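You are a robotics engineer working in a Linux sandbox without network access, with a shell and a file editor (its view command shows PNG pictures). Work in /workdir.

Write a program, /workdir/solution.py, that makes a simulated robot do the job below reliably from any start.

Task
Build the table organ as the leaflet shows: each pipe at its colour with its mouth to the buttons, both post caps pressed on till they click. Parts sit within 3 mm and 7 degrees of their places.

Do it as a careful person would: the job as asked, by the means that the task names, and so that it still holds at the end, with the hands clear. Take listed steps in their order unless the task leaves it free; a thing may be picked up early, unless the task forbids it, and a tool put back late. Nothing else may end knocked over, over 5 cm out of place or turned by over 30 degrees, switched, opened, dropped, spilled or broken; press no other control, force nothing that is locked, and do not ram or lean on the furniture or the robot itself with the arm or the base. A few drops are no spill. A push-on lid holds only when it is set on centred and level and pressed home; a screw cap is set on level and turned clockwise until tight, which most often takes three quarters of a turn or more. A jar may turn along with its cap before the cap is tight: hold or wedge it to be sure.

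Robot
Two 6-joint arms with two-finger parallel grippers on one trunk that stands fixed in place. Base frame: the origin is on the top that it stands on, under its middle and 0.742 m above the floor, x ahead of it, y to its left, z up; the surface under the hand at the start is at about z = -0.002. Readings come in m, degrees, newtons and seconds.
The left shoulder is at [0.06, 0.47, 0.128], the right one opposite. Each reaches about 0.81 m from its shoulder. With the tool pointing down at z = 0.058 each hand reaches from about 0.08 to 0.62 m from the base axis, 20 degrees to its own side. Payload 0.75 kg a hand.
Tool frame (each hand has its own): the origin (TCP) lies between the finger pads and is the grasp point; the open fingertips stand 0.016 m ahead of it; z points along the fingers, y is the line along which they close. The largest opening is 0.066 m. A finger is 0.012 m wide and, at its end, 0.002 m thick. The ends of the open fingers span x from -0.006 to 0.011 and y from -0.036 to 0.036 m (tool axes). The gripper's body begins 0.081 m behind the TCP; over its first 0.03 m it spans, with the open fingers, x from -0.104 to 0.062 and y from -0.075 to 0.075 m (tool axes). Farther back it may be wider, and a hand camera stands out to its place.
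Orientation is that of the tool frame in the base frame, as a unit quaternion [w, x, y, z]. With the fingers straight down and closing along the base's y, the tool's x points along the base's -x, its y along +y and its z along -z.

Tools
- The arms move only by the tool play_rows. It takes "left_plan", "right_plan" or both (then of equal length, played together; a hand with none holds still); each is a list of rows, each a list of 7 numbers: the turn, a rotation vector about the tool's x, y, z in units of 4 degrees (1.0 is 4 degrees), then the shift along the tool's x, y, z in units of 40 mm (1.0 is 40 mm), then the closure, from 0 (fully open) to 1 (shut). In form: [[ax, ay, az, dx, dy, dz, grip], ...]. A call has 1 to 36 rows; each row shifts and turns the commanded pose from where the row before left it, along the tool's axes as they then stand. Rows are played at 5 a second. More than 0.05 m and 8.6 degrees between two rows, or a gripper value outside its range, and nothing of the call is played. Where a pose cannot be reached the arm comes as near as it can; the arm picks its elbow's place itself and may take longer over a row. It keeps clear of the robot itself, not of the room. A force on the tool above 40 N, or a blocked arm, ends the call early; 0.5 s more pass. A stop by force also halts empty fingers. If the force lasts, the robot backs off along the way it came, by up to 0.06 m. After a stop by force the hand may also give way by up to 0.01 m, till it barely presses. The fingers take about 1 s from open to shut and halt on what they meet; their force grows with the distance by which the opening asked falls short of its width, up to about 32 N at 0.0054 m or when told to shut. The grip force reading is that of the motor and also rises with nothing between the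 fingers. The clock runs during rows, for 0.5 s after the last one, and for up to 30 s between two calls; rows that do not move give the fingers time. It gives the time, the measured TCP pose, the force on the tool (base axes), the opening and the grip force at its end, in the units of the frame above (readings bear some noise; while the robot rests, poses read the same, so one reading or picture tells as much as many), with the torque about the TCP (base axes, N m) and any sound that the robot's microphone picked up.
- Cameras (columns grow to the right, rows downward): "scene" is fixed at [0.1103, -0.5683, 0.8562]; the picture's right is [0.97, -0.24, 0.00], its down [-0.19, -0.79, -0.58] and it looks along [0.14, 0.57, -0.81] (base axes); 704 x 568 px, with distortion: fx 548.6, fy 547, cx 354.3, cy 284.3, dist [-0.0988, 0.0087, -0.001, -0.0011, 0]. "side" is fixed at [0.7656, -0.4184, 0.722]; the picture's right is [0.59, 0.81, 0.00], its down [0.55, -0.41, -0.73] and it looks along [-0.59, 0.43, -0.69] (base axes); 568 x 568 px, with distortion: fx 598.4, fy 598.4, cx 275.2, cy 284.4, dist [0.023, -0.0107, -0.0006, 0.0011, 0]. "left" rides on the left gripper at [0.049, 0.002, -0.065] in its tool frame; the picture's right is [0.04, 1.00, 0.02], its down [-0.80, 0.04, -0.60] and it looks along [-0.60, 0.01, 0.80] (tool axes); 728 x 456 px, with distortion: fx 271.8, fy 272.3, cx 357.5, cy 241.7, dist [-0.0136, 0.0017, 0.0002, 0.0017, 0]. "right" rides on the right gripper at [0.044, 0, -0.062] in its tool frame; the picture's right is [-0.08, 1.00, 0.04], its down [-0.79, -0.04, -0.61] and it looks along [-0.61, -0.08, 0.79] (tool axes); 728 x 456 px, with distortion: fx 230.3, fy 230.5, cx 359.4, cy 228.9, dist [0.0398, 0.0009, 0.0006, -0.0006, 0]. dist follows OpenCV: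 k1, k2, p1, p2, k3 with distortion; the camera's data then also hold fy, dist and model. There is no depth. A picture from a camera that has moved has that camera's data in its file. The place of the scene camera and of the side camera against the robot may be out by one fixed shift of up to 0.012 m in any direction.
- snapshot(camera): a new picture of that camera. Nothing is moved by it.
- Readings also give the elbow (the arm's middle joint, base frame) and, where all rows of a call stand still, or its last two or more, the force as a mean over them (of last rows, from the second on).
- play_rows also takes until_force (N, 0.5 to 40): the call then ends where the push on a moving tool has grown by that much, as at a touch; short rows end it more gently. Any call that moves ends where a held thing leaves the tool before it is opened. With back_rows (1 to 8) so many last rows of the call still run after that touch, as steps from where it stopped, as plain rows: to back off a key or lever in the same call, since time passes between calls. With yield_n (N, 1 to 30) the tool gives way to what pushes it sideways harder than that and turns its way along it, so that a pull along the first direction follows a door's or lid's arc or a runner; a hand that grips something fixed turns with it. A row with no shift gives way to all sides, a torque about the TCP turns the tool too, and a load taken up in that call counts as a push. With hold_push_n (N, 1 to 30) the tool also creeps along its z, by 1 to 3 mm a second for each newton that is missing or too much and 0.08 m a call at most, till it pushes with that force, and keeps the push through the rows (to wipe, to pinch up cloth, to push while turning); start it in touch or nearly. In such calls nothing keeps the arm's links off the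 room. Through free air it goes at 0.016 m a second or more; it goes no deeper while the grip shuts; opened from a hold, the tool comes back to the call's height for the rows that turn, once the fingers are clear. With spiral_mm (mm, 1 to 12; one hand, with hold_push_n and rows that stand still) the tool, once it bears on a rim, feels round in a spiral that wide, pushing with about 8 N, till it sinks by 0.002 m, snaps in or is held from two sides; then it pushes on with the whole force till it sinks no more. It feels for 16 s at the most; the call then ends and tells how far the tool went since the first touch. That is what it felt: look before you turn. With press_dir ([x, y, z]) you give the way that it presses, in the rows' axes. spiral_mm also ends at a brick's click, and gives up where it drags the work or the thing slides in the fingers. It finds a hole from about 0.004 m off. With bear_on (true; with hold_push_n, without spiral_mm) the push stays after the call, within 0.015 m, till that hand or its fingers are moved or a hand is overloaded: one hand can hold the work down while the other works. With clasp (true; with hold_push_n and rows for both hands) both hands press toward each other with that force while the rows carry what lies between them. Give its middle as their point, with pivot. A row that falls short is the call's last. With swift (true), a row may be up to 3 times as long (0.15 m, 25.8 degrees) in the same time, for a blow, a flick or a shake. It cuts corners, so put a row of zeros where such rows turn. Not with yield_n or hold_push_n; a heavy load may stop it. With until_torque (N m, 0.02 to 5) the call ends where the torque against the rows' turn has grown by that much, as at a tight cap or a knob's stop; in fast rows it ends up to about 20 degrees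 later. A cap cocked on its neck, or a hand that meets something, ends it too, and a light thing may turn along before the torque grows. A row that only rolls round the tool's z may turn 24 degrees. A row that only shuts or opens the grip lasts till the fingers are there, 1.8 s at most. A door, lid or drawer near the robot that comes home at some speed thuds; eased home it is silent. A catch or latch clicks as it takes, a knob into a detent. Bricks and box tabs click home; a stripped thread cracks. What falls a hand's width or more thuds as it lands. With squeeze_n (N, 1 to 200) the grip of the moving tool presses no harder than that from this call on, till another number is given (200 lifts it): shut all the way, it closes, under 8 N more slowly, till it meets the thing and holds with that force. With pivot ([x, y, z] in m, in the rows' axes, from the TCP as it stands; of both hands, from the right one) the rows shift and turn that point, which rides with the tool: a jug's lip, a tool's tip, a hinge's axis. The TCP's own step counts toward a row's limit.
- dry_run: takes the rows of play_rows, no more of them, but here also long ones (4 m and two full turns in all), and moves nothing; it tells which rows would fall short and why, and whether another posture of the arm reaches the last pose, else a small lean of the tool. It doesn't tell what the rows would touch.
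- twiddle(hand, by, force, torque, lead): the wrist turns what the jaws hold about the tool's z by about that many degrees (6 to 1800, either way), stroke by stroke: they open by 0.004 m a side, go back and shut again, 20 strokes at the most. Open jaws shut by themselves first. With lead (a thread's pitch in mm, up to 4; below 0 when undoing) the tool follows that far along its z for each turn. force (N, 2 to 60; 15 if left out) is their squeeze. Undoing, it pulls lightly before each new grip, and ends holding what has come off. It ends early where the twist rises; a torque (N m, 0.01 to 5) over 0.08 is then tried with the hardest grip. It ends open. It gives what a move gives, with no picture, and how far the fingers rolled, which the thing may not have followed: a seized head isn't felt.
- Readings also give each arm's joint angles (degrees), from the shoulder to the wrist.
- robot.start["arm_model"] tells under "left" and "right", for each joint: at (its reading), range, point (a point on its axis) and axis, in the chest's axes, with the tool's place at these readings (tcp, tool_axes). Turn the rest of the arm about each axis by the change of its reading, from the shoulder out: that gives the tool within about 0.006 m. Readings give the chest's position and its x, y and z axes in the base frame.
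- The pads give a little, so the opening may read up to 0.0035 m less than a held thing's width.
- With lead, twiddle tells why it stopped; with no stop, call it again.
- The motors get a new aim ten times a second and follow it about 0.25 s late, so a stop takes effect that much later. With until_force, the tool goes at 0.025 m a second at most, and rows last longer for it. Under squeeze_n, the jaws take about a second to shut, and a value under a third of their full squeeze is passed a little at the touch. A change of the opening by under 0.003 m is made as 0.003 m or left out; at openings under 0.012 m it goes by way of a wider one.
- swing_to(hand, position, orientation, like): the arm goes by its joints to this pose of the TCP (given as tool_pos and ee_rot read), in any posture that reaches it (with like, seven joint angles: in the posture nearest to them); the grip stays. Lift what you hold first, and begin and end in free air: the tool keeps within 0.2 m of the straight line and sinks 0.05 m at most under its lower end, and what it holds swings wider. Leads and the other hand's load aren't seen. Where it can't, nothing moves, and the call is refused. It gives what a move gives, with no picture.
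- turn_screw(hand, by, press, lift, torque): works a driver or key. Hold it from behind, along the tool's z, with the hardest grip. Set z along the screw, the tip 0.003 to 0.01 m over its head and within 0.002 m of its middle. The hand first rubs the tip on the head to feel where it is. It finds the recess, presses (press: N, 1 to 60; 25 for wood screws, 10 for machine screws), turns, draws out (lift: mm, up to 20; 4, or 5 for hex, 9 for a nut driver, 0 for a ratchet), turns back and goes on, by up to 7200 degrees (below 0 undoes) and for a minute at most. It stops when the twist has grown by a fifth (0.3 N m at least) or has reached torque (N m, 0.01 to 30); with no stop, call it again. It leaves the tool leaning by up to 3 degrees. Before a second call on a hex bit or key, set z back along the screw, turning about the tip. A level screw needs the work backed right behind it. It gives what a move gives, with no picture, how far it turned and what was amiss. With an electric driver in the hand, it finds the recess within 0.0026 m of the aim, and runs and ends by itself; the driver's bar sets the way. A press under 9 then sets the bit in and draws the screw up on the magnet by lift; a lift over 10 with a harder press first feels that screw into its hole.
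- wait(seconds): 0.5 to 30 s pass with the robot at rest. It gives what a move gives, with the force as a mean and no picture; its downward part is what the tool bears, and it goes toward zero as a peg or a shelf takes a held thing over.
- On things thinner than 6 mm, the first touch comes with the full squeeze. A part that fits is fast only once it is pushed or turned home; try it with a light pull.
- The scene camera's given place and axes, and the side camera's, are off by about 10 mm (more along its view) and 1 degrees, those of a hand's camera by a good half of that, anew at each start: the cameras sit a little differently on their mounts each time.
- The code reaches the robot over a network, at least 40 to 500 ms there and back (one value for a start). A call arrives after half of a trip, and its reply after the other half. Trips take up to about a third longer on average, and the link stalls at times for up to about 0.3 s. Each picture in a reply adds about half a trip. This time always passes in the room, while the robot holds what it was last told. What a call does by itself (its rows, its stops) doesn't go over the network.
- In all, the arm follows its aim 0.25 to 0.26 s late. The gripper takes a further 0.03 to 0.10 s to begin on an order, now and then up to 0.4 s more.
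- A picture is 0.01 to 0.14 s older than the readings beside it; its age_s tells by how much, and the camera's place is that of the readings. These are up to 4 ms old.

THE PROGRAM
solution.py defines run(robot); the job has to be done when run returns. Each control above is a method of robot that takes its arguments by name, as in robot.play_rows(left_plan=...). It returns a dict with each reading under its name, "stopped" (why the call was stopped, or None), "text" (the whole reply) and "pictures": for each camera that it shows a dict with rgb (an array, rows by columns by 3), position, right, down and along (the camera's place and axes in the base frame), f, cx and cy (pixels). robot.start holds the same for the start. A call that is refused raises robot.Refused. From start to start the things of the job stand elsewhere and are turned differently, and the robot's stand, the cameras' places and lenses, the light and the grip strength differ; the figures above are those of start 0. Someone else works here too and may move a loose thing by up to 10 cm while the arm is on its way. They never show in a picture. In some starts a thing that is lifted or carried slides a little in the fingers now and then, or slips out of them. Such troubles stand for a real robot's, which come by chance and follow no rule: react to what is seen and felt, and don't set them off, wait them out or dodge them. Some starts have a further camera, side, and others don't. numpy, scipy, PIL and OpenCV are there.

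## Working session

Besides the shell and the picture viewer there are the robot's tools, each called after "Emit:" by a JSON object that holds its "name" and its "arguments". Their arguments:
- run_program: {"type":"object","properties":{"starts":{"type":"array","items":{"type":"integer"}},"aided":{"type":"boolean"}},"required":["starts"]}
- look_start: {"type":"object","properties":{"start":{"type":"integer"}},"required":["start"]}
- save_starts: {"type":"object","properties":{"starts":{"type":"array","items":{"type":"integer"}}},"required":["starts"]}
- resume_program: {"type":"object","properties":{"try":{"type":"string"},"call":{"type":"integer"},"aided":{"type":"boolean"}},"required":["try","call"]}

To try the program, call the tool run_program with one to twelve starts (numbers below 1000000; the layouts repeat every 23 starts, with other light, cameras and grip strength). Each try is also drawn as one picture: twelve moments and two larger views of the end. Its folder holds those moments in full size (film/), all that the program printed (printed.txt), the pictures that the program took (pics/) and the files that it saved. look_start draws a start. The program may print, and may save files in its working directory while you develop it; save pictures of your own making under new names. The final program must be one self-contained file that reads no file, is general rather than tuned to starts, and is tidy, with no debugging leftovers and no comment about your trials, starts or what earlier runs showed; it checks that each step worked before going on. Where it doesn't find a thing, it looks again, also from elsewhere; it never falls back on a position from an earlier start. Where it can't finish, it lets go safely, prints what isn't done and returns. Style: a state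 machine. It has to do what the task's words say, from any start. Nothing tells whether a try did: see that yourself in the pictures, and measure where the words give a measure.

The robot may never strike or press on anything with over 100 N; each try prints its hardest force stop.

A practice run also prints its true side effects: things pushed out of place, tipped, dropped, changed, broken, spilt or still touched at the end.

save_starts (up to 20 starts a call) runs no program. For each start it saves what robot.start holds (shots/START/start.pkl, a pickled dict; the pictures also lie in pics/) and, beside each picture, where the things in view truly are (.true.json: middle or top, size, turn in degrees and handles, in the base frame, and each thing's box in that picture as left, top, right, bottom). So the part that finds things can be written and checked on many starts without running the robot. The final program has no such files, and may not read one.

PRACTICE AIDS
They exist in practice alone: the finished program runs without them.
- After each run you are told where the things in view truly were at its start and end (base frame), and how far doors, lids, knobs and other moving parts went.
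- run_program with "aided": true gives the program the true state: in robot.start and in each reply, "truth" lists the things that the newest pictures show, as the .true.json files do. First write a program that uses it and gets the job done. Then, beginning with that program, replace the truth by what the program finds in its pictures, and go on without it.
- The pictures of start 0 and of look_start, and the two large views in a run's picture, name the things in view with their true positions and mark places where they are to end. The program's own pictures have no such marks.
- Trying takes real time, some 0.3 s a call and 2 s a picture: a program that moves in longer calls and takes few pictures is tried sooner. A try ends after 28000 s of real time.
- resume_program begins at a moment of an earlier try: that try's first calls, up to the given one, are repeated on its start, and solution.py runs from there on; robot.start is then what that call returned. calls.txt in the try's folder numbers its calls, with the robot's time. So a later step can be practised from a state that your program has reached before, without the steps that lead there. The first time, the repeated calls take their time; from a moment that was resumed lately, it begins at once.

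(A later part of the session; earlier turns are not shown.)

```bash
cd /workdir; ls; ls src dev exp runs; wc -l src/*.py; cat build.py; cat src/10_geometry.py
```

```text
build.py
dev
exp
lib.py
mont.py
pics
py
runs
shots
solution.py
src
start0
tmp
dev:
d1.py
d2.py
lin.py
mock.py
rec.py
tools.py

exp:
a1.py
a10.py
a11.py
a2.py
a3.py
a4.py
a5.py
a6.py
a7.py
a8.py
a9.py
base.py
cal.py
calib.py
e1.py
e2.py
e3.py
e4.py
e5.py
e6.py
mock.py
t1.py
t2.py
t3.py
vis0.py

runs:
002_start1
003_start0
004_start0
005_start0
005_start1
005_start2
006_start0
006_start1
006_start2
007_start1
008_start1
009_start1
010_start1
011_start0
011_start15
011_start19
011_start2
011_start3
011_start6
011_start8
011_start9
012_start9

src:
10_geometry.py
20_arm.py
30_kit.py
40_paths.py
50_view.py
55_calibration.py
70_crew.py
  122 src/10_geometry.py
  302 src/20_arm.py
  158 src/30_kit.py
   69 src/40_paths.py
  107 src/50_view.py
  103 src/55_calibration.py
   94 src/70_crew.py
  955 total
#!/usr/bin/env python3
# usage: build.py [dev files...]  -> solution.py
import sys,glob
src=''.join(open(f).read().rstrip('\n')+'\n\n\n' for f in sorted(glob.glob('/workdir/src/*.py')))
open('/workdir/lib.py','w').write(src.rstrip('\n')+'\n')
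for a in sys.argv[1:]:
    src+=(a if '=' in a else open(f'/workdir/dev/{a}.py').read())+'\n\n'
open('/workdir/solution.py','w').write(src.rstrip('\n')+'\n')
compile(src,'solution.py','exec'); print(src.count('\n'),'lines')
"""Builds the table organ in the leaflet's order: rack, post caps, pipes, buttons.

The arms first calibrate themselves on the holes of the wind chest. Each part is then
found by the hand cameras, picked up, handed over where that is needed, measured in the
fingers, set in its seat and checked. Lengths are in mm, angles in radians.
"""
import itertools
from collections import Counter
from functools import cached_property, lru_cache

import cv2
import numpy as np
from scipy.optimize import least_squares, linear_sum_assignment

DEG = np.pi / 180
X, Y, Z = np.eye(3)


class Setback(Exception):
    """A step did not work out."""


# ---------------------------------------------------------------- poses and solids

def norm(v):
    return np.sqrt(np.square(v).sum(-1))


def unit(v):
    return v / np.maximum(norm(v), 1e-9)[..., None]


def heading(azimuth, elevation=0.0):
    flat = np.cos(elevation)
    return np.array([flat * np.cos(azimuth), flat * np.sin(azimuth), np.sin(elevation)])


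def pose(place=(0, 0, 0), axes=np.eye(3)):
    result = np.eye(4)
    result[:3, :3], result[:3, 3] = axes, place
    return result


def turn(vector):
    return pose(axes=cv2.Rodrigues(np.array(vector, float))[0])


def turn_of(frame):
    return cv2.Rodrigues(frame[:3, :3].copy())[0].ravel()


def inverse(frame):
    return pose(-frame[:3, 3] @ frame[:3, :3], frame[:3, :3].T)


def carry(frame, points):
    return np.asarray(points, float) @ frame[:3, :3].T + frame[:3, 3]


def about(point, vector):
    return pose(point) @ turn(vector) @ pose(-point)


def between(first, last, share):
    """The pose that lies a share of the straight way from first to last."""
    step = inverse(first) @ last
    return first @ pose(share * step[:3, 3]) @ turn(share * turn_of(step))


def taper(z0, x0, y0, z1, x1, y1):
    """A solid, as its eight corners, between two rectangles that are level in z."""
    return np.array([(x, y, z) for z, xs, ys in ((z0, x0, y0), (z1, x1, y1))
                     for y in ys for x in xs], float)


def box(xs, ys, zs):
    return taper(zs[0], xs, ys, zs[1], xs, ys)


def column(half, zs):
    return box((-half, half), (-half, half), zs)


def skin(solid, spacing):
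    """Points spread over the faces of a solid."""
    corners = solid.reshape(2, 2, 2, 3)
    steps = [np.linspace(0, 1, int(norm(np.diff(corners, axis=n)).max() / spacing) + 2) for n in range(3)]
    grid = np.einsum("ai,bj,ck,abcx->ijkx", *[np.array([1 - s, s]) for s in steps], corners)
    outside = np.ones(grid.shape[:3], bool)
    outside[1:-1, 1:-1, 1:-1] = False
    return grid[outside]


class Obstacles:
    """Convex solids, asked for their distance from points and for what they hide."""

    FACES = np.array([(0, 2, 3, 1), (4, 5, 7, 6), (0, 1, 5, 4), (2, 6, 7, 3), (0, 4, 6, 2), (1, 3, 7, 5)])

    def __init__(self, solids):
        solids = np.array(solids)
        quads = solids[:, self.FACES].transpose(2, 1, 0, 3)
        normals = unit(np.cross(quads[2] - quads[0], quads[3] - quads[1]))
        middles = quads.mean(0)
        normals *= np.sign(((middles - solids.mean(1)) * normals).sum(-1))[..., None]
        self.normals = normals.reshape(-1, 3).astype(np.float32)
        self.levels = (normals * middles).sum(-1).reshape(-1, 1).astype(np.float32)

    def heights(self, points):
        over = self.normals @ points.T.astype(np.float32) - self.levels
        return over.reshape(6, len(self.levels) // 6, len(points))

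    def gaps(self, points):
        return self.heights(points).max(0).min(0)

    def hide(self, eye, points, swell=0.0):
        start = self.heights(eye[None]) - swell
        fall = start - (self.heights(points) - swell)
        fall[fall == 0] = 1e-6
        crossing = start / fall
        enter = np.where(fall > 0, crossing, 0).max(0)
        leave = np.where(fall < 0, crossing, 1).min(0)
        return (np.maximum(enter, 0) < np.minimum(leave, 1)).any(0)
```

```bash
cd /workdir; cat src/20_arm.py
```

```text
# ---------------------------------------------------------------- the arms

UPPER_ARM = np.array([59.55, 0.0, 300.0])
FOREARM, HAND = 300.0, 199.8
WIDEST = 66.0
JOINT_LOW = np.array([-165, -90, 22, -166, 14, -168]) * DEG
JOINT_HIGH = np.array([165, 66, 160, 166, 121, 168]) * DEG
USUAL_SAG = np.array([0, 0.10, 0.13, 0.3, 0.4, 0]) * DEG
USUAL_FRICTION = np.array([0.35, 0.75, 0.65, 0.15, 0.15, 0.3]) * DEG
HAND_SOLIDS = np.array([box((-37, 31), (-76, 76), (-112, -78)), box((-113, -62), (-27, 27), (-138, -88)),
                        box((-62, -36), (-14, 14), (-132, -108)), column(38, (-228, -112))])
UPPER_ARM_SOLID = taper(0, (-45, 45), (-45, 45), 330, (-35, 95), (-45, 45))
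FOREARM_SOLID = column(38, (-20, 300))
HAND_SKIN = np.vstack([skin(solid, 24) for solid in HAND_SOLIDS])
FOREARM_SKIN = skin(FOREARM_SOLID, 45)


def spin_z(angle):
    c, s = np.cos(angle), np.sin(angle)
    return np.array([[c, -s, 0], [s, c, 0], [0, 0, 1]])


def spin_y(angle):
    c, s = np.cos(angle), np.sin(angle)
    return np.array([[c, 0, s], [0, 1, 0], [-s, 0, c]])


def finger_solids(opening, levels=(16, -40, -50, -80)):
    """Both fingers in the tool frame, cut into slices at these levels of z."""
    table = np.array([(-80, -22, 24, 6, 29), (-50, -28, 33, 5, 29), (-40, -23, 26, 4.5, 26.5), (16, -4.5, 8.5, 0, 2)])

    def section(z, side):
        x0, x1, inner, outer = (np.interp(z, table[:, 0], table[:, n]) for n in range(1, 5))
        return z, (x0, x1), (side * (opening / 2 + inner), side * (opening / 2 + outer))

    return np.array([taper(*section(a, side), *section(b, side))
                     for side in (-1, 1) for a, b in zip(levels, levels[1:])])


@lru_cache(None)
def finger_skin(opening):
    slices = finger_solids(opening, (16, 6, -6, -22, -40, -50, -80))
    points = np.vstack([skin(solid, 9 - 0.2 * solid[:, 2].mean()) for solid in slices])
    return np.unique(points.round(3), axis=0)


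class Arm:
    """One arm: its kinematics with the calibrated joint offsets, and its soft, sticking drive."""

    def __init__(self, link, side):
        self.link, self.side = link, side
        self.sign = 1 if side == "left" else -1
        self.shoulder = np.array([60.0, self.sign * 470.0, 128.0])
        self.senses = np.array([-self.sign, 1, 1, -self.sign, 1, -self.sign])
        self.offsets, self.mount_error = np.zeros(6), np.zeros(6)
        self.sag, self.friction = USUAL_SAG.copy(), USUAL_FRICTION.copy()
        self.lags, self.residual, self.drag = [], np.zeros(6), np.zeros(6)
        self.command, self.in_step = self.read_tool, False
        self.grip, self.load = 0.0, None
        picture = link.picture(side)
        self.mount = inverse(self.read_tool) @ camera_pose(picture)
        edges = np.array([(15, 15), np.array(picture["rgb"].shape[1::-1]) - 15])
        self.field = (edges - (picture["cx"], picture["cy"])) / picture["f"]
        x, y, z = self.mount[:3, 3]
        self.camera_solid = box((24, x + 17), (y - 11, y + 11), (-92, z + 4))
        self.camera_skin = skin(self.camera_solid, 16)

    @property
    def read_joints(self):
        return np.delete(self.link.state[self.side + "_joint angles"], 2) * self.senses * DEG

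    @property
    def read_tool(self):
        w, *vector = self.link.state[self.side + "_ee_rot"]
        vector = np.array(vector)
        told = turn(2 * np.arctan2(norm(vector), w) * unit(vector))
        axes = between(told, self.forward(self.read_joints), 0.4)[:3, :3]
        return pose(1000 * np.array(self.link.state[self.side + "_tool_pos"]), axes)

    @property
    def opening(self):
        return 1000 * self.link.state[self.side + "_opening"]

    @property
    def tool(self):
        return self.correction(self.read_joints) @ self.read_tool

    @property
    def joints(self):
        coarse = self.read_joints + self.offsets
        fine = self.solve(self.tool)
        return fine if fine is not None and np.abs(fine - coarse).max() < DEG else coarse

    @property
    def mount_fix(self):
        return pose(self.mount_error[:3]) @ turn(self.mount_error[3:])

    def correction(self, read_joints):
        return self.forward(read_joints + self.offsets) @ inverse(self.forward(read_joints))

    def frames(self, q):
        """The frames of upper arm, forearm and tool."""
        upper = spin_z(q[0]) @ spin_y(q[1])
        elbow = self.shoulder + upper @ UPPER_ARM
        fore = upper @ spin_y(q[2]) @ spin_z(q[3])
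        hand = fore @ spin_y(q[4]) @ spin_z(q[5])
        tip = elbow + FOREARM * fore[:, 2] + HAND * hand[:, 2]
        return pose(self.shoulder, upper), pose(elbow, fore), pose(tip, hand)

    def forward(self, q):
        return self.frames(q)[2]

    def solve(self, tool):
        """Joint angles for a tool pose, elbow up and wrist not flipped; None if too far."""
        wrist = tool[:3, 3] - HAND * tool[:3, 2] - self.shoulder
        upper, crook = norm(UPPER_ARM), np.arctan2(UPPER_ARM[0], UPPER_ARM[2])
        cosine = (wrist @ wrist - upper ** 2 - FOREARM ** 2) / (2 * upper * FOREARM)
        if abs(cosine) > 1:
            return None
        waist, bend = np.arctan2(wrist[1], wrist[0]), np.arccos(cosine)
        lean = np.arctan2(norm(wrist[:2]), wrist[2]) - np.arctan2(FOREARM * np.sin(bend), upper + FOREARM * cosine)
        m = (spin_z(waist) @ spin_y(lean + bend)).T @ tool[:3, :3]
        return np.array([waist, lean - crook, bend + crook, np.arctan2(m[1, 2], m[0, 2]),
                         np.arctan2(norm(m[:2, 2]), m[2, 2]), np.arctan2(m[2, 1], -m[2, 0])])

    def reach(self, tool, reserve=0.0):
        q = self.solve(tool)
        inside = q is not None and np.all(q > JOINT_LOW + reserve) and np.all(q < JOINT_HIGH - reserve)
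        return q if inside else None

    def hand_solids(self, opening):
        return np.concatenate([finger_solids(opening), HAND_SOLIDS, [self.camera_solid]])

    def solids(self, q=None, opening=None):
        upper, fore, tool = self.frames(self.joints if q is None else q)
        return [*carry(tool, self.hand_solids(opening or self.opening)),
                carry(fore, FOREARM_SOLID), carry(upper, UPPER_ARM_SOLID)]

    def hand_gap(self, tool, opening, obstacles):
        """The room around the hand; its body is to keep farther off than its fingertips."""
        points = np.vstack([finger_skin(round(opening)), HAND_SKIN, self.camera_skin])
        return (obstacles.gaps(carry(tool, points)) - np.clip(-0.07 * points[:, 2], 0, 6)).min()

    def gap(self, q, opening, obstacles, cargo=None):
        """The room around hand, forearm and cargo (points in the tool frame)."""
        _, fore, tool = self.frames(q)
        room = min(self.hand_gap(tool, opening, obstacles), obstacles.gaps(carry(fore, FOREARM_SKIN)).min() - 10)
        if q[4] > 85 * DEG:
            front = HAND_SKIN[HAND_SKIN[:, 2] > -140]
            if norm(carry(inverse(fore) @ tool, front)[:, :2]).min() < 25:
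                return -1.0
        return room if cargo is None else min(room, obstacles.gaps(carry(tool, cargo)).min())

    def share_seen(self, q, points, obstacles):
        """The share of these points that the hand's camera would see in a posture."""
        tool = self.forward(q)
        camera = tool @ self.mount @ self.mount_fix
        local = carry(inverse(camera), points)
        flat = local[:, :2] / np.maximum(local[:, 2:], 1)
        fingers = Obstacles(carry(tool, finger_solids(self.opening)))
        hidden = obstacles.hide(camera[:3, 3], points, -0.5) | fingers.hide(camera[:3, 3], points, 2)
        return np.mean(np.all((flat > self.field[0]) & (flat < self.field[1]), 1) & ~hidden)

    def weight_torques(self, q):
        upper, fore, tool = self.frames(q)
        elbow, wrist = fore[:3, 3], tool[:3, 3] - HAND * tool[:3, 2]
        places = np.array([self.shoulder + 0.68 * (elbow - self.shoulder), (elbow + wrist) / 2,
                           carry(tool, (-9, 0, -110))])
        weights = np.array([7.8, 10.9, 10.9])
        pitch_axis = fore[:3, 1]
        joints = ((self.shoulder, Z, 0), (self.shoulder, upper[:3, 1], 0), (elbow, upper[:3, 1], 1),
                  (wrist, fore[:3, 2], 2), (wrist, pitch_axis, 2), (wrist, tool[:3, 2], 2))
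        levers = [(weights[n:] @ (places[n:] - point), axis) for point, axis, n in joints]
        return np.array([lever[0] * axis[1] - lever[1] * axis[0] for lever, axis in levers]) / 1000

    def aim(self, q):
        """The command under which the joints, dragged as they are, come to rest at q."""
        lag = self.sag * self.weight_torques(q) - self.friction * self.drag + self.residual
        return self.forward(q - self.offsets - lag)

    def learn(self, fresh):
        """Takes the present lag behind the command into the model of sag and friction."""
        q, asked = self.joints, self.solve(self.command)
        if asked is None or np.abs(q - self.offsets - asked).max() > 5 * DEG:
            self.in_step = False
            raise Setback(f"the {self.side} arm did not follow")
        lag, torques = q - self.offsets - asked, self.weight_torques(q)
        if fresh:
            self.lags.append((torques, -self.drag, lag))
            for n, (loads, drags, lags) in enumerate(np.array(self.lags).T):
                terms = np.vstack([np.c_[loads, drags], np.diag([2.0, 1.5])])
                sums = np.r_[lags, 2.0 * USUAL_SAG[n], 1.5 * USUAL_FRICTION[n]]
                self.sag[n], self.friction[n] = np.linalg.lstsq(terms, sums, rcond=None)[0]
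        self.residual = np.clip(lag - self.sag * torques + self.friction * self.drag, -DEG, DEG)

    def anchor(self):
        """Gives the command outright, since rows only add to a command that is not told back."""
        command = self.command if self.in_step else self.aim(self.joints)
        vector = turn_of(command)
        half = norm(vector) / 2
        self.link.call("swing_to", hand=self.side, position=(command[:3, 3] / 1000).tolist(),
                       orientation=np.r_[np.cos(half), np.sin(half) * unit(vector)].tolist(),
                       like=list(self.link.state[self.side + "_joint angles"]))
        self.command, self.in_step = command, True

    def play(self, commands, **options):
        if not self.in_step:
            self.anchor()
        rows = []
        for command in commands:
            first, whole = self.command, inverse(self.command) @ command
            count = int(max(norm(whole[:3, 3]) / 49, norm(turn_of(whole)) / (8.5 * DEG))) + 1
            for n in range(count):
                following = between(first, command, (n + 1) / count)
                step, self.command = inverse(self.command) @ following, following
                rows.append(np.r_[turn_of(step) / (4 * DEG), step[:3, 3] / 40, self.grip].round(6).tolist())
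            self.command = command
        for n in range(0, len(rows), 36):
            stopped = self.link.call("play_rows", **{self.side + "_plan": rows[n:n + 36]}, **options)
            if stopped:
                self.in_step, self.drag, self.residual = False, np.zeros(6), np.zeros(6)
                raise Setback(f"the {self.side} arm was stopped: {stopped}")

    def follow(self, path):
        """Plays a path of joint angles, a row each, with sag and friction made up for."""
        if not self.in_step:
            self.anchor()
        commands = []
        for before, q in zip(path, path[1:]):
            self.drag = np.clip(self.drag + (q - before) / (0.05 * DEG), -1, 1)
            commands.append(self.aim(q))
        self.play(commands)

    def travel(self, corners):
        """Goes through free air along straight lines in joint space."""
        path = np.vstack([np.linspace(a, b, int(np.abs(b - a).max() / (3 * DEG)) + 2)
                          for a, b in zip(corners, corners[1:])])
        tools = [self.forward(q) for q in path]
        steps = [inverse(a) @ b for a, b in zip(tools, tools[1:])]
        efforts = [max(norm(step[:3, 3]) / 42, norm(turn_of(step)) / (7.8 * DEG), np.abs(change).max() / (10 * DEG))
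                   for step, change in zip(steps, np.diff(path, axis=0))]
        clock = np.r_[0, np.cumsum(efforts)]
        times = clock[-1] * eased(clock[-1])
        self.residual = np.zeros(6)
        self.follow(np.array([np.interp(times, clock, joint) for joint in path.T]).T)
        self.anchor()
        self.learn(fresh=True)

    def line(self, goal, pace=10.0, free=True):
        """Goes straight to a tool pose at a pace in mm a row; free tells that it ends out of touch."""
        start = self.tool
        step = inverse(start) @ goal
        rows = max(norm(step[:3, 3]) / pace, norm(turn_of(step)) / (4 * DEG))
        path = [self.solve(between(start, goal, share)) for share in eased(rows)]
        if any(q is None for q in path) or np.abs(np.diff(path, axis=0)).max() > 40 * DEG:
            raise Setback(f"the {self.side} arm cannot go straight there")
        self.follow(path)
        if free:
            self.learn(fresh=norm(step[:3, 3]) > 15)

    def shift(self, way, pace=3.0):
        """Shifts the command without turning it, which the arm follows best."""
        rows = int(norm(way) / pace) + 1
        self.play([pose(way * (n + 1) / rows) @ self.command for n in range(rows)])

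    def set_fingers(self, opening):
        grip = float(np.clip(1 - opening / WIDEST, 0, 1))
        if grip != self.grip:
            if not self.in_step:
                self.anchor()
            self.grip = grip
            self.play([self.command] * 2)


def eased(rows):
    """Shares of a way, one for each row, that takes so many rows at full pace and ends gently."""
    paces = [0.7, 0.3] if rows < 0.7 else [0.5] + [1.0] * int(rows - 0.35) + [0.55, 0.22, 0.08]
    return np.r_[0, np.cumsum(paces)] / np.sum(paces)


def camera_pose(picture):
    u, _, v = np.linalg.svd(np.array([picture["right"], picture["down"], picture["along"]], float).T)
    return pose(1000 * np.array(picture["position"]), u @ v)


class Link:
    """The connection to the robot; it keeps the newest readings."""

    def __init__(self, robot):
        self.robot, self.state, self.clicks = robot, robot.start, 0

    def call(self, control, **arguments):
        """Runs a control and returns why it was stopped or refused, else None."""
        try:
            self.state = getattr(self.robot, control)(**arguments)
        except self.robot.Refused as refusal:
            return str(refusal)
        self.clicks += "click" in self.state["text"]
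        return self.state["stopped"]

    def picture(self, camera):
        return self.robot.snapshot(camera=camera)["pictures"][camera]
```

```bash
cd /workdir; cat src/30_kit.py src/40_paths.py
```

```text
# ---------------------------------------------------------------- the kit
# Sizes are nominal and are multiplied by the scale that is measured on the chest. The chest
# frame lies on its top in the middle of the pipe row, with the buttons toward -x.

SLOTS = (3.5 - np.arange(8)) * 29.0
BUTTON_ROW, STRIP_ROW, POST_Y = -70.0, -38.0, 137.0
POST_SHOULDER, PIN_TOP, RACK_THICKNESS, MAT_LEVEL = 55.0, 74.0, 9.0, -44.0
RACK_TOP = POST_SHOULDER + RACK_THICKNESS
FOOT = 24.5
CHEST_HOLES = np.array([(x, y, 0) for x in (0, BUTTON_ROW) for y in SLOTS])
PIPES = {"red": (189.0, (190, 45, 45)), "orange": (170.5, (225, 120, 50)), "yellow": (156.0, (230, 195, 60)),
         "green": (147.5, (75, 150, 75)), "teal": (134.0, (55, 160, 160)), "blue": (123.0, (60, 95, 185)),
         "purple": (112.0, (125, 75, 165)), "white": (106.5, (230, 230, 225))}


def lathe(profile, sides=32):
    """Points of a turned piece, from its (radius, height) pairs."""
    angles = np.arange(sides) * 2 * np.pi / sides
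    return np.array([(r * np.cos(a), r * np.sin(a), z) for r, z in profile for a in angles])


def mark(corners, facing, spacing=2.0):
    """Samples (point, direction, face normal) of a line drawn on a face."""
    samples = []
    for a, b in zip(np.array(corners, float), np.array(corners[1:], float)):
        count = max(int(norm(b - a) / spacing), 2)
        samples += [(a + (b - a) * n / count, unit(b - a), facing) for n in range(1, count)]
    return samples


def square_mark(middle, half_u, half_v, facing, spacing=2.0):
    signs = ((-1, -1), (1, -1), (1, 1), (-1, 1), (-1, -1))
    return mark([np.array(middle) + a * half_u + b * half_v for a, b in signs], facing, spacing)


def round_mark(middle, radius):
    ring = lathe([(radius, 0)], 14) + middle
    return mark([*ring, ring[0]], Z)


class Shape:
    """How a part looks (convex pieces and marks on its faces) and which room it takes."""

    def __init__(self, scale, pieces, marks, solids, width):
        self.pieces = [scale * piece for piece in pieces]
        self.marks = np.array(marks).reshape(-1, 3, 3) * np.array([scale, 1, 1])[:, None]
        self.solids = scale * np.array(solids)
        self.skin = np.vstack([skin(solid, 12) for solid in self.solids])
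        self.width = scale * width
        self.length = self.solids[..., 2].max()
        self.middle = Z * self.length / 2


def rack_shape(scale):
    plate = box((-22, 22), (-150, 150), (0, RACK_THICKNESS))
    marks = square_mark(RACK_THICKNESS * Z, 22 * X, 150 * Y, Z, 6)
    for y in SLOTS:
        marks += square_mark((0, y, RACK_THICKNESS), 10.4 * X, 10.4 * Y, Z, 3)
    for y in (-POST_Y, POST_Y):
        marks += round_mark((0, y, RACK_THICKNESS), 4.3)
    return Shape(scale, [plate], marks, [plate], 44)


def pipe_shape(scale, length):
    body = column(10, (FOOT, length))
    marks = square_mark(length * Z, 6.8 * X, 6.8 * Y, Z, 1.5)
    marks += square_mark((-10, 0, FOOT + 19.7), 6.7 * Y, 2.3 * Z, -X, 1.5)
    marks += square_mark((-10, 0, FOOT + 13.5), 8 * Y, 2.85 * Z, -X, 1.5)
    for facing in (X, Y, -X, -Y):
        middle, along = 10 * facing + (length - 12) * Z, 10 * np.cross(Z, facing)
        marks += mark([middle - along, middle + along], facing)
    foot = [lathe([(2.5, 0), (3.85, 1.5), (3.85, 12.5)]), lathe([(3.85, 12), (6.3, FOOT)])]
    return Shape(scale, [body, *foot], marks, [body, column(4.5, (0, FOOT))], 20)


def cap_shape(scale):
    dome = lathe([(8.6, 0), (8.6, 14.5), (7.0, 19), (4.0, 22.3)])
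    return Shape(scale, [dome], [], [column(8, (0, 22.3))], 17.2)


def button_shape(scale):
    pieces = [lathe([(9, 24), (9, 36), (7.5, 37.7), (3, 38)]), lathe([(2, 0), (2.9, 1), (2.9, 24.5)])]
    return Shape(scale, pieces, [], [column(8.5, (24, 38)), column(2.9, (0, 24))], 18)


class Part:
    """A part of the kit. Its place is given in its carrier's tool frame, or else in the base frame."""

    def __init__(self, kind, name, shape):
        self.kind, self.name, self.shape = kind, name, shape
        self.place = self.carrier = self.seat = None
        self.mouth_known = kind != "pipe"

    @property
    def pose(self):
        return self.carrier.tool @ self.place if self.carrier else self.place

    @property
    def middle(self):
        return carry(self.pose, self.shape.middle)


def kit_fixtures():
    """What stands fixed about the chest, in its frame; the first seven can bear a loose part."""
    floor = MAT_LEVEL
    solids = [box((-900, 900), (-1200, 1200), (-400, floor - 8)), box((-216, 103), (-419, 419), (-90, floor)),
              box((-96, 80), (-153, 153), (-90, 0))]
    solids += [box((14, 54), (side * 188, side * 400), (-90, floor + 40)) for side in (-1, 1)]
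    solids += [box((-92, -60), (side * 188, side * 400), (-90, floor + 14)) for side in (-1, 1)]
    solids += [box((34, 82), (-110, 110), (0, 36)), taper(-60, (112, 400), (-320, 320), 400, (280, 400), (-320, 320))]
    for side in (-1, 1):
        solids += [column(8, (0, POST_SHOULDER)) + side * POST_Y * Y, column(3.7, (0, PIN_TOP)) + side * POST_Y * Y,
                   box((-198, -134), (side * 54, side * 62), (-90, floor + 8))]
    return np.array(solids)


def robot_fixtures():
    solids = [column(55, (-20, 110)), column(25, (0, 1200))]
    for side in (-1, 1):
        solids += [box((-150, 165), (side * 365, side * 575), (-20, 12)), column(75, (0, 175)) + (60, side * 470, 0)]
    return solids


class Scene:
    """All that is known of the work place."""

    def __init__(self, arms):
        self.arms, self.parts = arms, []
        self.chest, self.scale = None, 1.0

    def at(self, *place):
        return carry(self.chest, self.scale * np.array(place))

    def other(self, arm):
        return self.arms[arm is self.arms[0]]

    def fixtures(self):
        if self.chest is None:
            return [column(2000, (-100, 130)), *robot_fixtures()]
        return [*carry(self.chest, self.scale * kit_fixtures()), *robot_fixtures()]

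    def solids(self, without=()):
        solids = self.fixtures()
        for part in self.parts:
            if part.place is not None and part not in without:
                solids += list(carry(part.pose, part.shape.solids))
        return solids

    def obstacles(self, arm, without=(), alone=False):
        """What an arm has to keep clear of; alone leaves the other arm out."""
        return Obstacles(self.solids([arm.load, *without]) + ([] if alone else self.other(arm).solids()))

    def ground(self, point):
        """The height of the fixed surface under a point."""
        flat = carry(inverse(self.chest), point)[:2] / self.scale
        tops = [solid[:, 2].max() for solid in kit_fixtures()[:7]
                if np.all(solid[:, :2].min(0) < flat) and np.all(flat < solid[:, :2].max(0))]
        return self.at(0, 0, max(tops, default=MAT_LEVEL))[2]
# ---------------------------------------------------------------- paths and viewpoints

LEVERS = np.array([450, 450, 350, 150, 200, 110])


def span(a, b):
    """About how far the arm's parts go between two postures."""
    return norm((a - b) * LEVERS)


def find_route(arm, goal, obstacles, cargo, margin, rng):
    """Corners of a joint path that keeps the margin, save where its ends themselves do not."""
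    start, opening = arm.joints, arm.opening
    ends = [(q, arm.gap(q, opening, obstacles, cargo) - 1.5) for q in (start, goal)]

    def free(q):
        needed = min(margin, *(gap + 0.12 * span(q, end) for end, gap in ends))
        return arm.gap(q, opening, obstacles, cargo) >= needed

    def clear(a, b):
        count = int(span(a, b) / 14) + 2
        order = sorted(range(1, count), key=lambda n: -(n & -n))
        return all(free(a + (b - a) * n / count) for n in order)

    def shortened(corners):
        for n in range(len(corners) - 1, 1, -1):
            if clear(corners[0], corners[n]):
                return corners[:1] + shortened(corners[n:])
        return corners[:1] + shortened(corners[1:]) if corners else []

    if clear(start, goal):
        return [start, goal]
    trees = [[start]], [[goal]]
    for attempt in range(500):
        side = attempt % 2
        if attempt < 60:
            way = unit(Z + attempt / 60 * rng.normal(size=3)) * rng.uniform(40, 170)
            q = arm.solve(pose(way) @ arm.forward(ends[side][0]))
        else:
            q = start + (goal - start) * rng.uniform(-0.1, 1.1, 6)
            q += rng.normal((0, -15, 0, 0, 0, 0), 10 + attempt / 25) * DEG
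        if q is None:
            continue
        q = np.clip(q, JOINT_LOW, JOINT_HIGH)
        if not free(q):
            continue
        branches = [next((branch for branch in sorted(tree, key=lambda b: span(b[-1], q))[:3]
                          if clear(branch[-1], q)), None) for tree in trees]
        if all(branches):
            return shortened(branches[0] + [q] + branches[1][::-1])
        for tree, branch in zip(trees, branches):
            if branch:
                tree.append(branch + [q])
    return None


def viewpoints(arm, target, direction, distance, squint=19 * DEG):
    """Postures in which the hand's camera sees a target, past the fingers, from a direction."""
    toward = spin_z(np.arctan2(direction[1], direction[0])) @ spin_y(np.pi + np.arccos(direction[2]))
    for roll in np.arange(0, 360, 30) * DEG:
        axes = toward @ spin_z(roll) @ spin_y(squint)
        q = arm.reach(pose(target + distance * direction - axes @ arm.mount[:3, 3], axes), 2 * DEG)
        if q is not None:
            yield q


def hand_down(place, azimuth=0.0, pitch=0.0):
    """A tool pose whose fingers point down, and by the pitch toward the azimuth."""
    return pose(place, spin_z(azimuth) @ spin_y(np.pi - pitch))
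```

```bash
cd /workdir; cat src/50_view.py src/55_calibration.py
```

```text
# ---------------------------------------------------------------- pictures

class View:
    """A picture of a hand's camera, with the robot's posture at that moment."""

    def __init__(self, arm, picture, arms):
        self.arm, self.rgb = arm, np.ascontiguousarray(picture["rgb"], np.uint8)
        self.focal = np.array([picture["f"], picture.get("fy", picture["f"])])
        self.centre = np.array([picture["cx"], picture["cy"]]) - 0.5
        self.distortion = np.array(picture.get("dist", np.zeros(5)), float)
        self.read_joints, self.read_pose = arm.read_joints, camera_pose(picture)
        self.tools = {each: each.tool for each in arms}
        self.relocate()
        solids = [solid for each in arms for solid in each.solids()]
        self.robot = [solid for solid in solids if Obstacles([solid]).gaps(self.eye[None])[0] > 9]

    def relocate(self):
        self.pose = self.arm.correction(self.read_joints) @ self.read_pose @ self.arm.mount_fix
        self.eye = self.pose[:3, 3]

    def depth(self, points):
        return (points - self.eye) @ self.pose[:3, 2]

    def flatten(self, points):
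        local = (points - self.eye) @ self.pose[:3, :3]
        return local[..., :2] / np.maximum(local[..., 2:], 2.0)

    def project(self, points):
        flat = self.flatten(points)
        x, y = flat[..., 0], flat[..., 1]
        k1, k2, p1, p2, k3 = self.distortion
        r = np.minimum(x * x + y * y, 4.5)
        gain = 1 + r * (k1 + r * (k2 + r * k3)) + np.clip(2 * (p1 * y + p2 * x), -0.1, 0.1)
        return np.stack([x * gain + p2 * r, y * gain + p1 * r], -1) * self.focal + self.centre

    def rays(self, pixels):
        seen = ((np.array(pixels, float) - self.centre) / self.focal).reshape(-1, 1, 2)
        flat = cv2.undistortPointsIter(seen, np.eye(3), self.distortion, None, None, (3, 30, 1e-8))[:, 0]
        return unit(np.c_[flat, np.ones(len(flat))] @ self.pose[:3, :3].T)

    def on_level(self, pixels, height):
        rays = self.rays(pixels)
        return self.eye + rays * (height - self.eye[2]) / np.minimum(rays[:, 2:], -1e-3)

    def frames(self, pixels, border=3):
        return np.all((pixels > border) & (pixels < np.array(self.rgb.shape[1::-1]) - 1 - border), -1)

    def sample(self, image, pixels):
        """The image's values at these pixels; it may be finer than the picture."""
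        zoom = image.shape[0] / self.rgb.shape[0]
        grid = ((np.clip(pixels, -9, 9999) + 0.5) * zoom - 0.5).astype(np.float32).reshape(len(pixels), -1, 2)
        values = cv2.remap(image, grid, None, cv2.INTER_LINEAR)
        return values.reshape(pixels.shape[:-1] + image.shape[2:]).astype(np.float32)

    @cached_property
    def unmasked(self):
        """One where the picture does not show the robot."""
        mask = np.ones(self.rgb.shape[:2], np.uint8)
        for solid in self.robot:
            points = skin(solid, 5 if norm(solid - self.eye).min() < 100 else 60)
            points = points[self.depth(points) > 4]
            if len(points) > 2:
                cv2.fillConvexPoly(mask, cv2.convexHull(self.project(points).astype(np.int32)), 0)
        return cv2.erode(mask, np.ones((7, 7), np.uint8))

    def plan(self, frame, xs, ys):
        """The picture laid onto the plane of a frame, and where it is valid."""
        grid = np.stack([*np.meshgrid(xs, ys, indexing="ij"), np.zeros((len(xs), len(ys)))], -1)
        pixels = self.project(carry(frame, grid))
        return self.sample(self.rgb, pixels), self.sample(self.unmasked, pixels) * self.frames(pixels)


def blurred(image, sigma):
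    return cv2.GaussianBlur(np.asarray(image, np.float32), (0, 0), sigma)


def relief(colours, valid, sigma):
    """The fine detail of a plan, free of the light's colour and strength."""
    logs, valid = np.log(colours + 12), valid[..., None]
    level = blurred(logs * valid, sigma) / (blurred(valid, sigma)[..., None] + 1e-4)
    return (logs - level) * valid


def best_match(detail, pattern):
    """Where the middle of a pattern fits a plan's detail best, and how well."""
    products = cv2.matchTemplate(detail, pattern, cv2.TM_CCORR)
    energy = cv2.matchTemplate(detail * detail, (pattern != 0).astype(np.float32), cv2.TM_CCORR)
    own = np.square(pattern).sum()
    scores = products / np.sqrt(own * np.maximum(energy, 0.25 * own))
    corner = np.unravel_index(scores.argmax(), scores.shape)
    return scores[corner], np.array(corner) + (np.array(pattern.shape[:2]) - 1) / 2


def dark_spots(channel, size=25):
    """The middles of the small, compact, dark spots of a picture."""
    grey = blurred(channel, 0.6)
    around = cv2.morphologyEx(grey, cv2.MORPH_CLOSE, cv2.getStructuringElement(cv2.MORPH_ELLIPSE, (size, size)))
    ratio = grey / (around + 1)
    count, labels, stats, _ = cv2.connectedComponentsWithStats(((ratio < 0.72) & (around > 35)).astype(np.uint8))
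    spots = []
    for n in range(1, count):
        left, top, width, height, area = stats[n]
        if 6 < area < size * size and area > 0.45 * width * height and max(width, height) < 3 * min(width, height):
            window = np.s_[top:top + height, left:left + width]
            weights = np.clip(0.72 - ratio[window], 0, 0.15) * (labels[window] == n)
            spots.append((np.mgrid[window] * weights).sum((1, 2))[::-1] / weights.sum())
    return np.array(spots).reshape(-1, 2)
# ---------------------------------------------------------------- calibration on the chest

class Calibration:
    """Finds the chest, and from its holes the arms' joint offsets and the cameras' mounts."""

    XS, YS = np.arange(-88, 12.1, 2.0), np.arange(-126, 126.1, 2.0)

    def __init__(self, scene):
        self.scene, self.sightings, self.order = scene, [], None
        x, y = np.meshgrid(self.XS, self.YS, indexing="ij")
        beside = np.abs(y[..., None] - SLOTS).min(-1)
        drawing = np.full(x.shape + (3,), (150, 85, 45), np.float32)
        drawing[(np.abs(x - STRIP_ROW) < 9.5) & (np.abs(y) < 120)] = 200
        drawing[(np.hypot(x, beside) < 4.5) | (np.hypot(x - BUTTON_ROW, beside) < 3.3)] = (45, 25, 15)
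        drawing[(np.abs(x - STRIP_ROW) < 7) & (beside < 12)] = (135, 125, 115)
        self.pattern = relief(blurred(drawing, 0.6), np.ones(x.shape, np.float32), 6)

    def count(self, arm):
        return sum(view.arm is arm for view, _, _ in self.sightings)

    def search(self, view):
        """The chest's frame and scale as they appear in this view, and how well they fit."""
        scene = self.scene
        if scene.chest is None:
            guess, reach, yaws, scales = pose((380, 0, 45)), 230, np.arange(-30, 31, 2.5), np.arange(0.84, 1.1, 0.03)
        elif self.count(view.arm) < 6:
            guess, reach, yaws = scene.chest, 70, np.arange(-10, 11, 2)
            scales = scene.scale * np.arange(0.88, 1.13, 0.03)
        else:
            guess, reach, yaws, scales = scene.chest, 12, (-1.5, 0, 1.5), [scene.scale]
        xs, ys = (np.arange(axis[0] - reach, axis[-1] + reach + 1, 2.0) for axis in (self.XS, self.YS))
        found = []
        for yaw, scale in itertools.product(yaws, scales):
            frame = guess @ turn(yaw * DEG * Z)
            score, cell = best_match(relief(*view.plan(frame, scale * xs, scale * ys), 6), self.pattern)
            shift = 2 * cell + (xs[0] - self.XS.mean(), ys[0])
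            found.append((score, frame @ pose([*(scale * shift), 0]), scale))
        return max(found, key=lambda entry: entry[0])

    def add(self, view):
        """Takes the holes seen in a view into the calibration; tells whether there were enough."""
        score, frame, scale = self.search(view)
        spots = dark_spots(view.rgb[..., 0])
        if score < 0.3 or len(spots) < 6:
            return False
        spots = spots[view.frames(spots, 12) & (view.sample(view.unmasked, spots) > 0.5)]
        if len(spots) < 6:
            return False
        places = carry(inverse(frame), view.on_level(spots, frame[2, 3])) / scale
        distances = norm(CHEST_HOLES[:, None] - places)
        holes = np.flatnonzero(distances.min(1) < 7)
        nearest = distances.argmin(1)[holes]
        while len(holes) >= 6:
            terms = np.c_[CHEST_HOLES[holes, :2], np.ones(len(holes))]
            misses = norm(terms @ np.linalg.lstsq(terms, places[nearest], rcond=None)[0] - places[nearest])
            if misses.max() < 2:
                break
            holes, nearest = np.delete(holes, misses.argmax()), np.delete(nearest, misses.argmax())
        if len(holes) < 6 or self.scene.chest is None and (len(holes) < 13 or np.ptp(holes % 8) < 7):
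            return False
        if self.scene.chest is None:
            self.scene.chest, self.scene.scale = frame, scale
        self.sightings.append((view, holes, spots[nearest]))
        self.adjust()
        if self.order is None:
            self.read_strip(view)
        return True

    def read_strip(self, view):
        """Reads which colour the chest's strip gives to which slot."""
        scene = self.scene
        colours, valid = view.plan(scene.chest, scene.scale * self.XS, scene.scale * self.YS)
        self.pattern = relief(colours, valid, 6)
        rows = colours[np.abs(self.XS - STRIP_ROW) < 5]
        seen = [np.median(rows[:, np.abs(np.abs(self.YS - y) - 8.5) < 2], (0, 1)) for y in SLOTS]
        hues = [np.log(np.array(values) + 12.0) for values in (seen, [colour for _, colour in PIPES.values()])]
        hues = [logs - logs.mean(0) - logs.mean(1)[:, None] + logs.mean() for logs in hues]
        self.order = [list(PIPES)[n] for n in linear_sum_assignment(norm(hues[0][:, None] - hues[1]) ** 2)[1]]

    def misses(self):
        holes = carry(self.scene.chest, self.scene.scale * CHEST_HOLES)
        return [view.project(holes[seen]) - pixels for view, seen, pixels in self.sightings]

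    def adjust(self):
        """Fits chest, joint offsets and camera mounts to all sightings at once."""
        scene = self.scene
        spreads = np.r_[200, 200, 12, 0.5, 0.04,
                        np.tile([0.05, 0.03, 0.03, 0.06, 0.03, 0.05] + [4.0] * 3 + [0.007] * 3, 2)]
        usual = np.r_[380, 0, 45, 0, 0.96, np.zeros(24)]

        def residuals(scaled):
            values = usual + scaled * spreads
            scene.chest, scene.scale = pose(values[:3], spin_z(values[3])), values[4]
            for arm, own in zip(scene.arms, values[5:].reshape(2, 2, 6)):
                arm.offsets, arm.mount_error = own
            for view, _, _ in self.sightings:
                view.relocate()
            misses = np.vstack(self.misses()).ravel() / 0.35
            return np.r_[misses / (1 + misses ** 2 / 4) ** 0.25, scaled]

        now = np.r_[scene.chest[:3, 3], turn_of(scene.chest)[2], scene.scale,
                    np.ravel([(arm.offsets, arm.mount_error) for arm in scene.arms])]
        residuals(least_squares(residuals, (now - usual) / spreads, max_nfev=30, ftol=1e-4).x)
```

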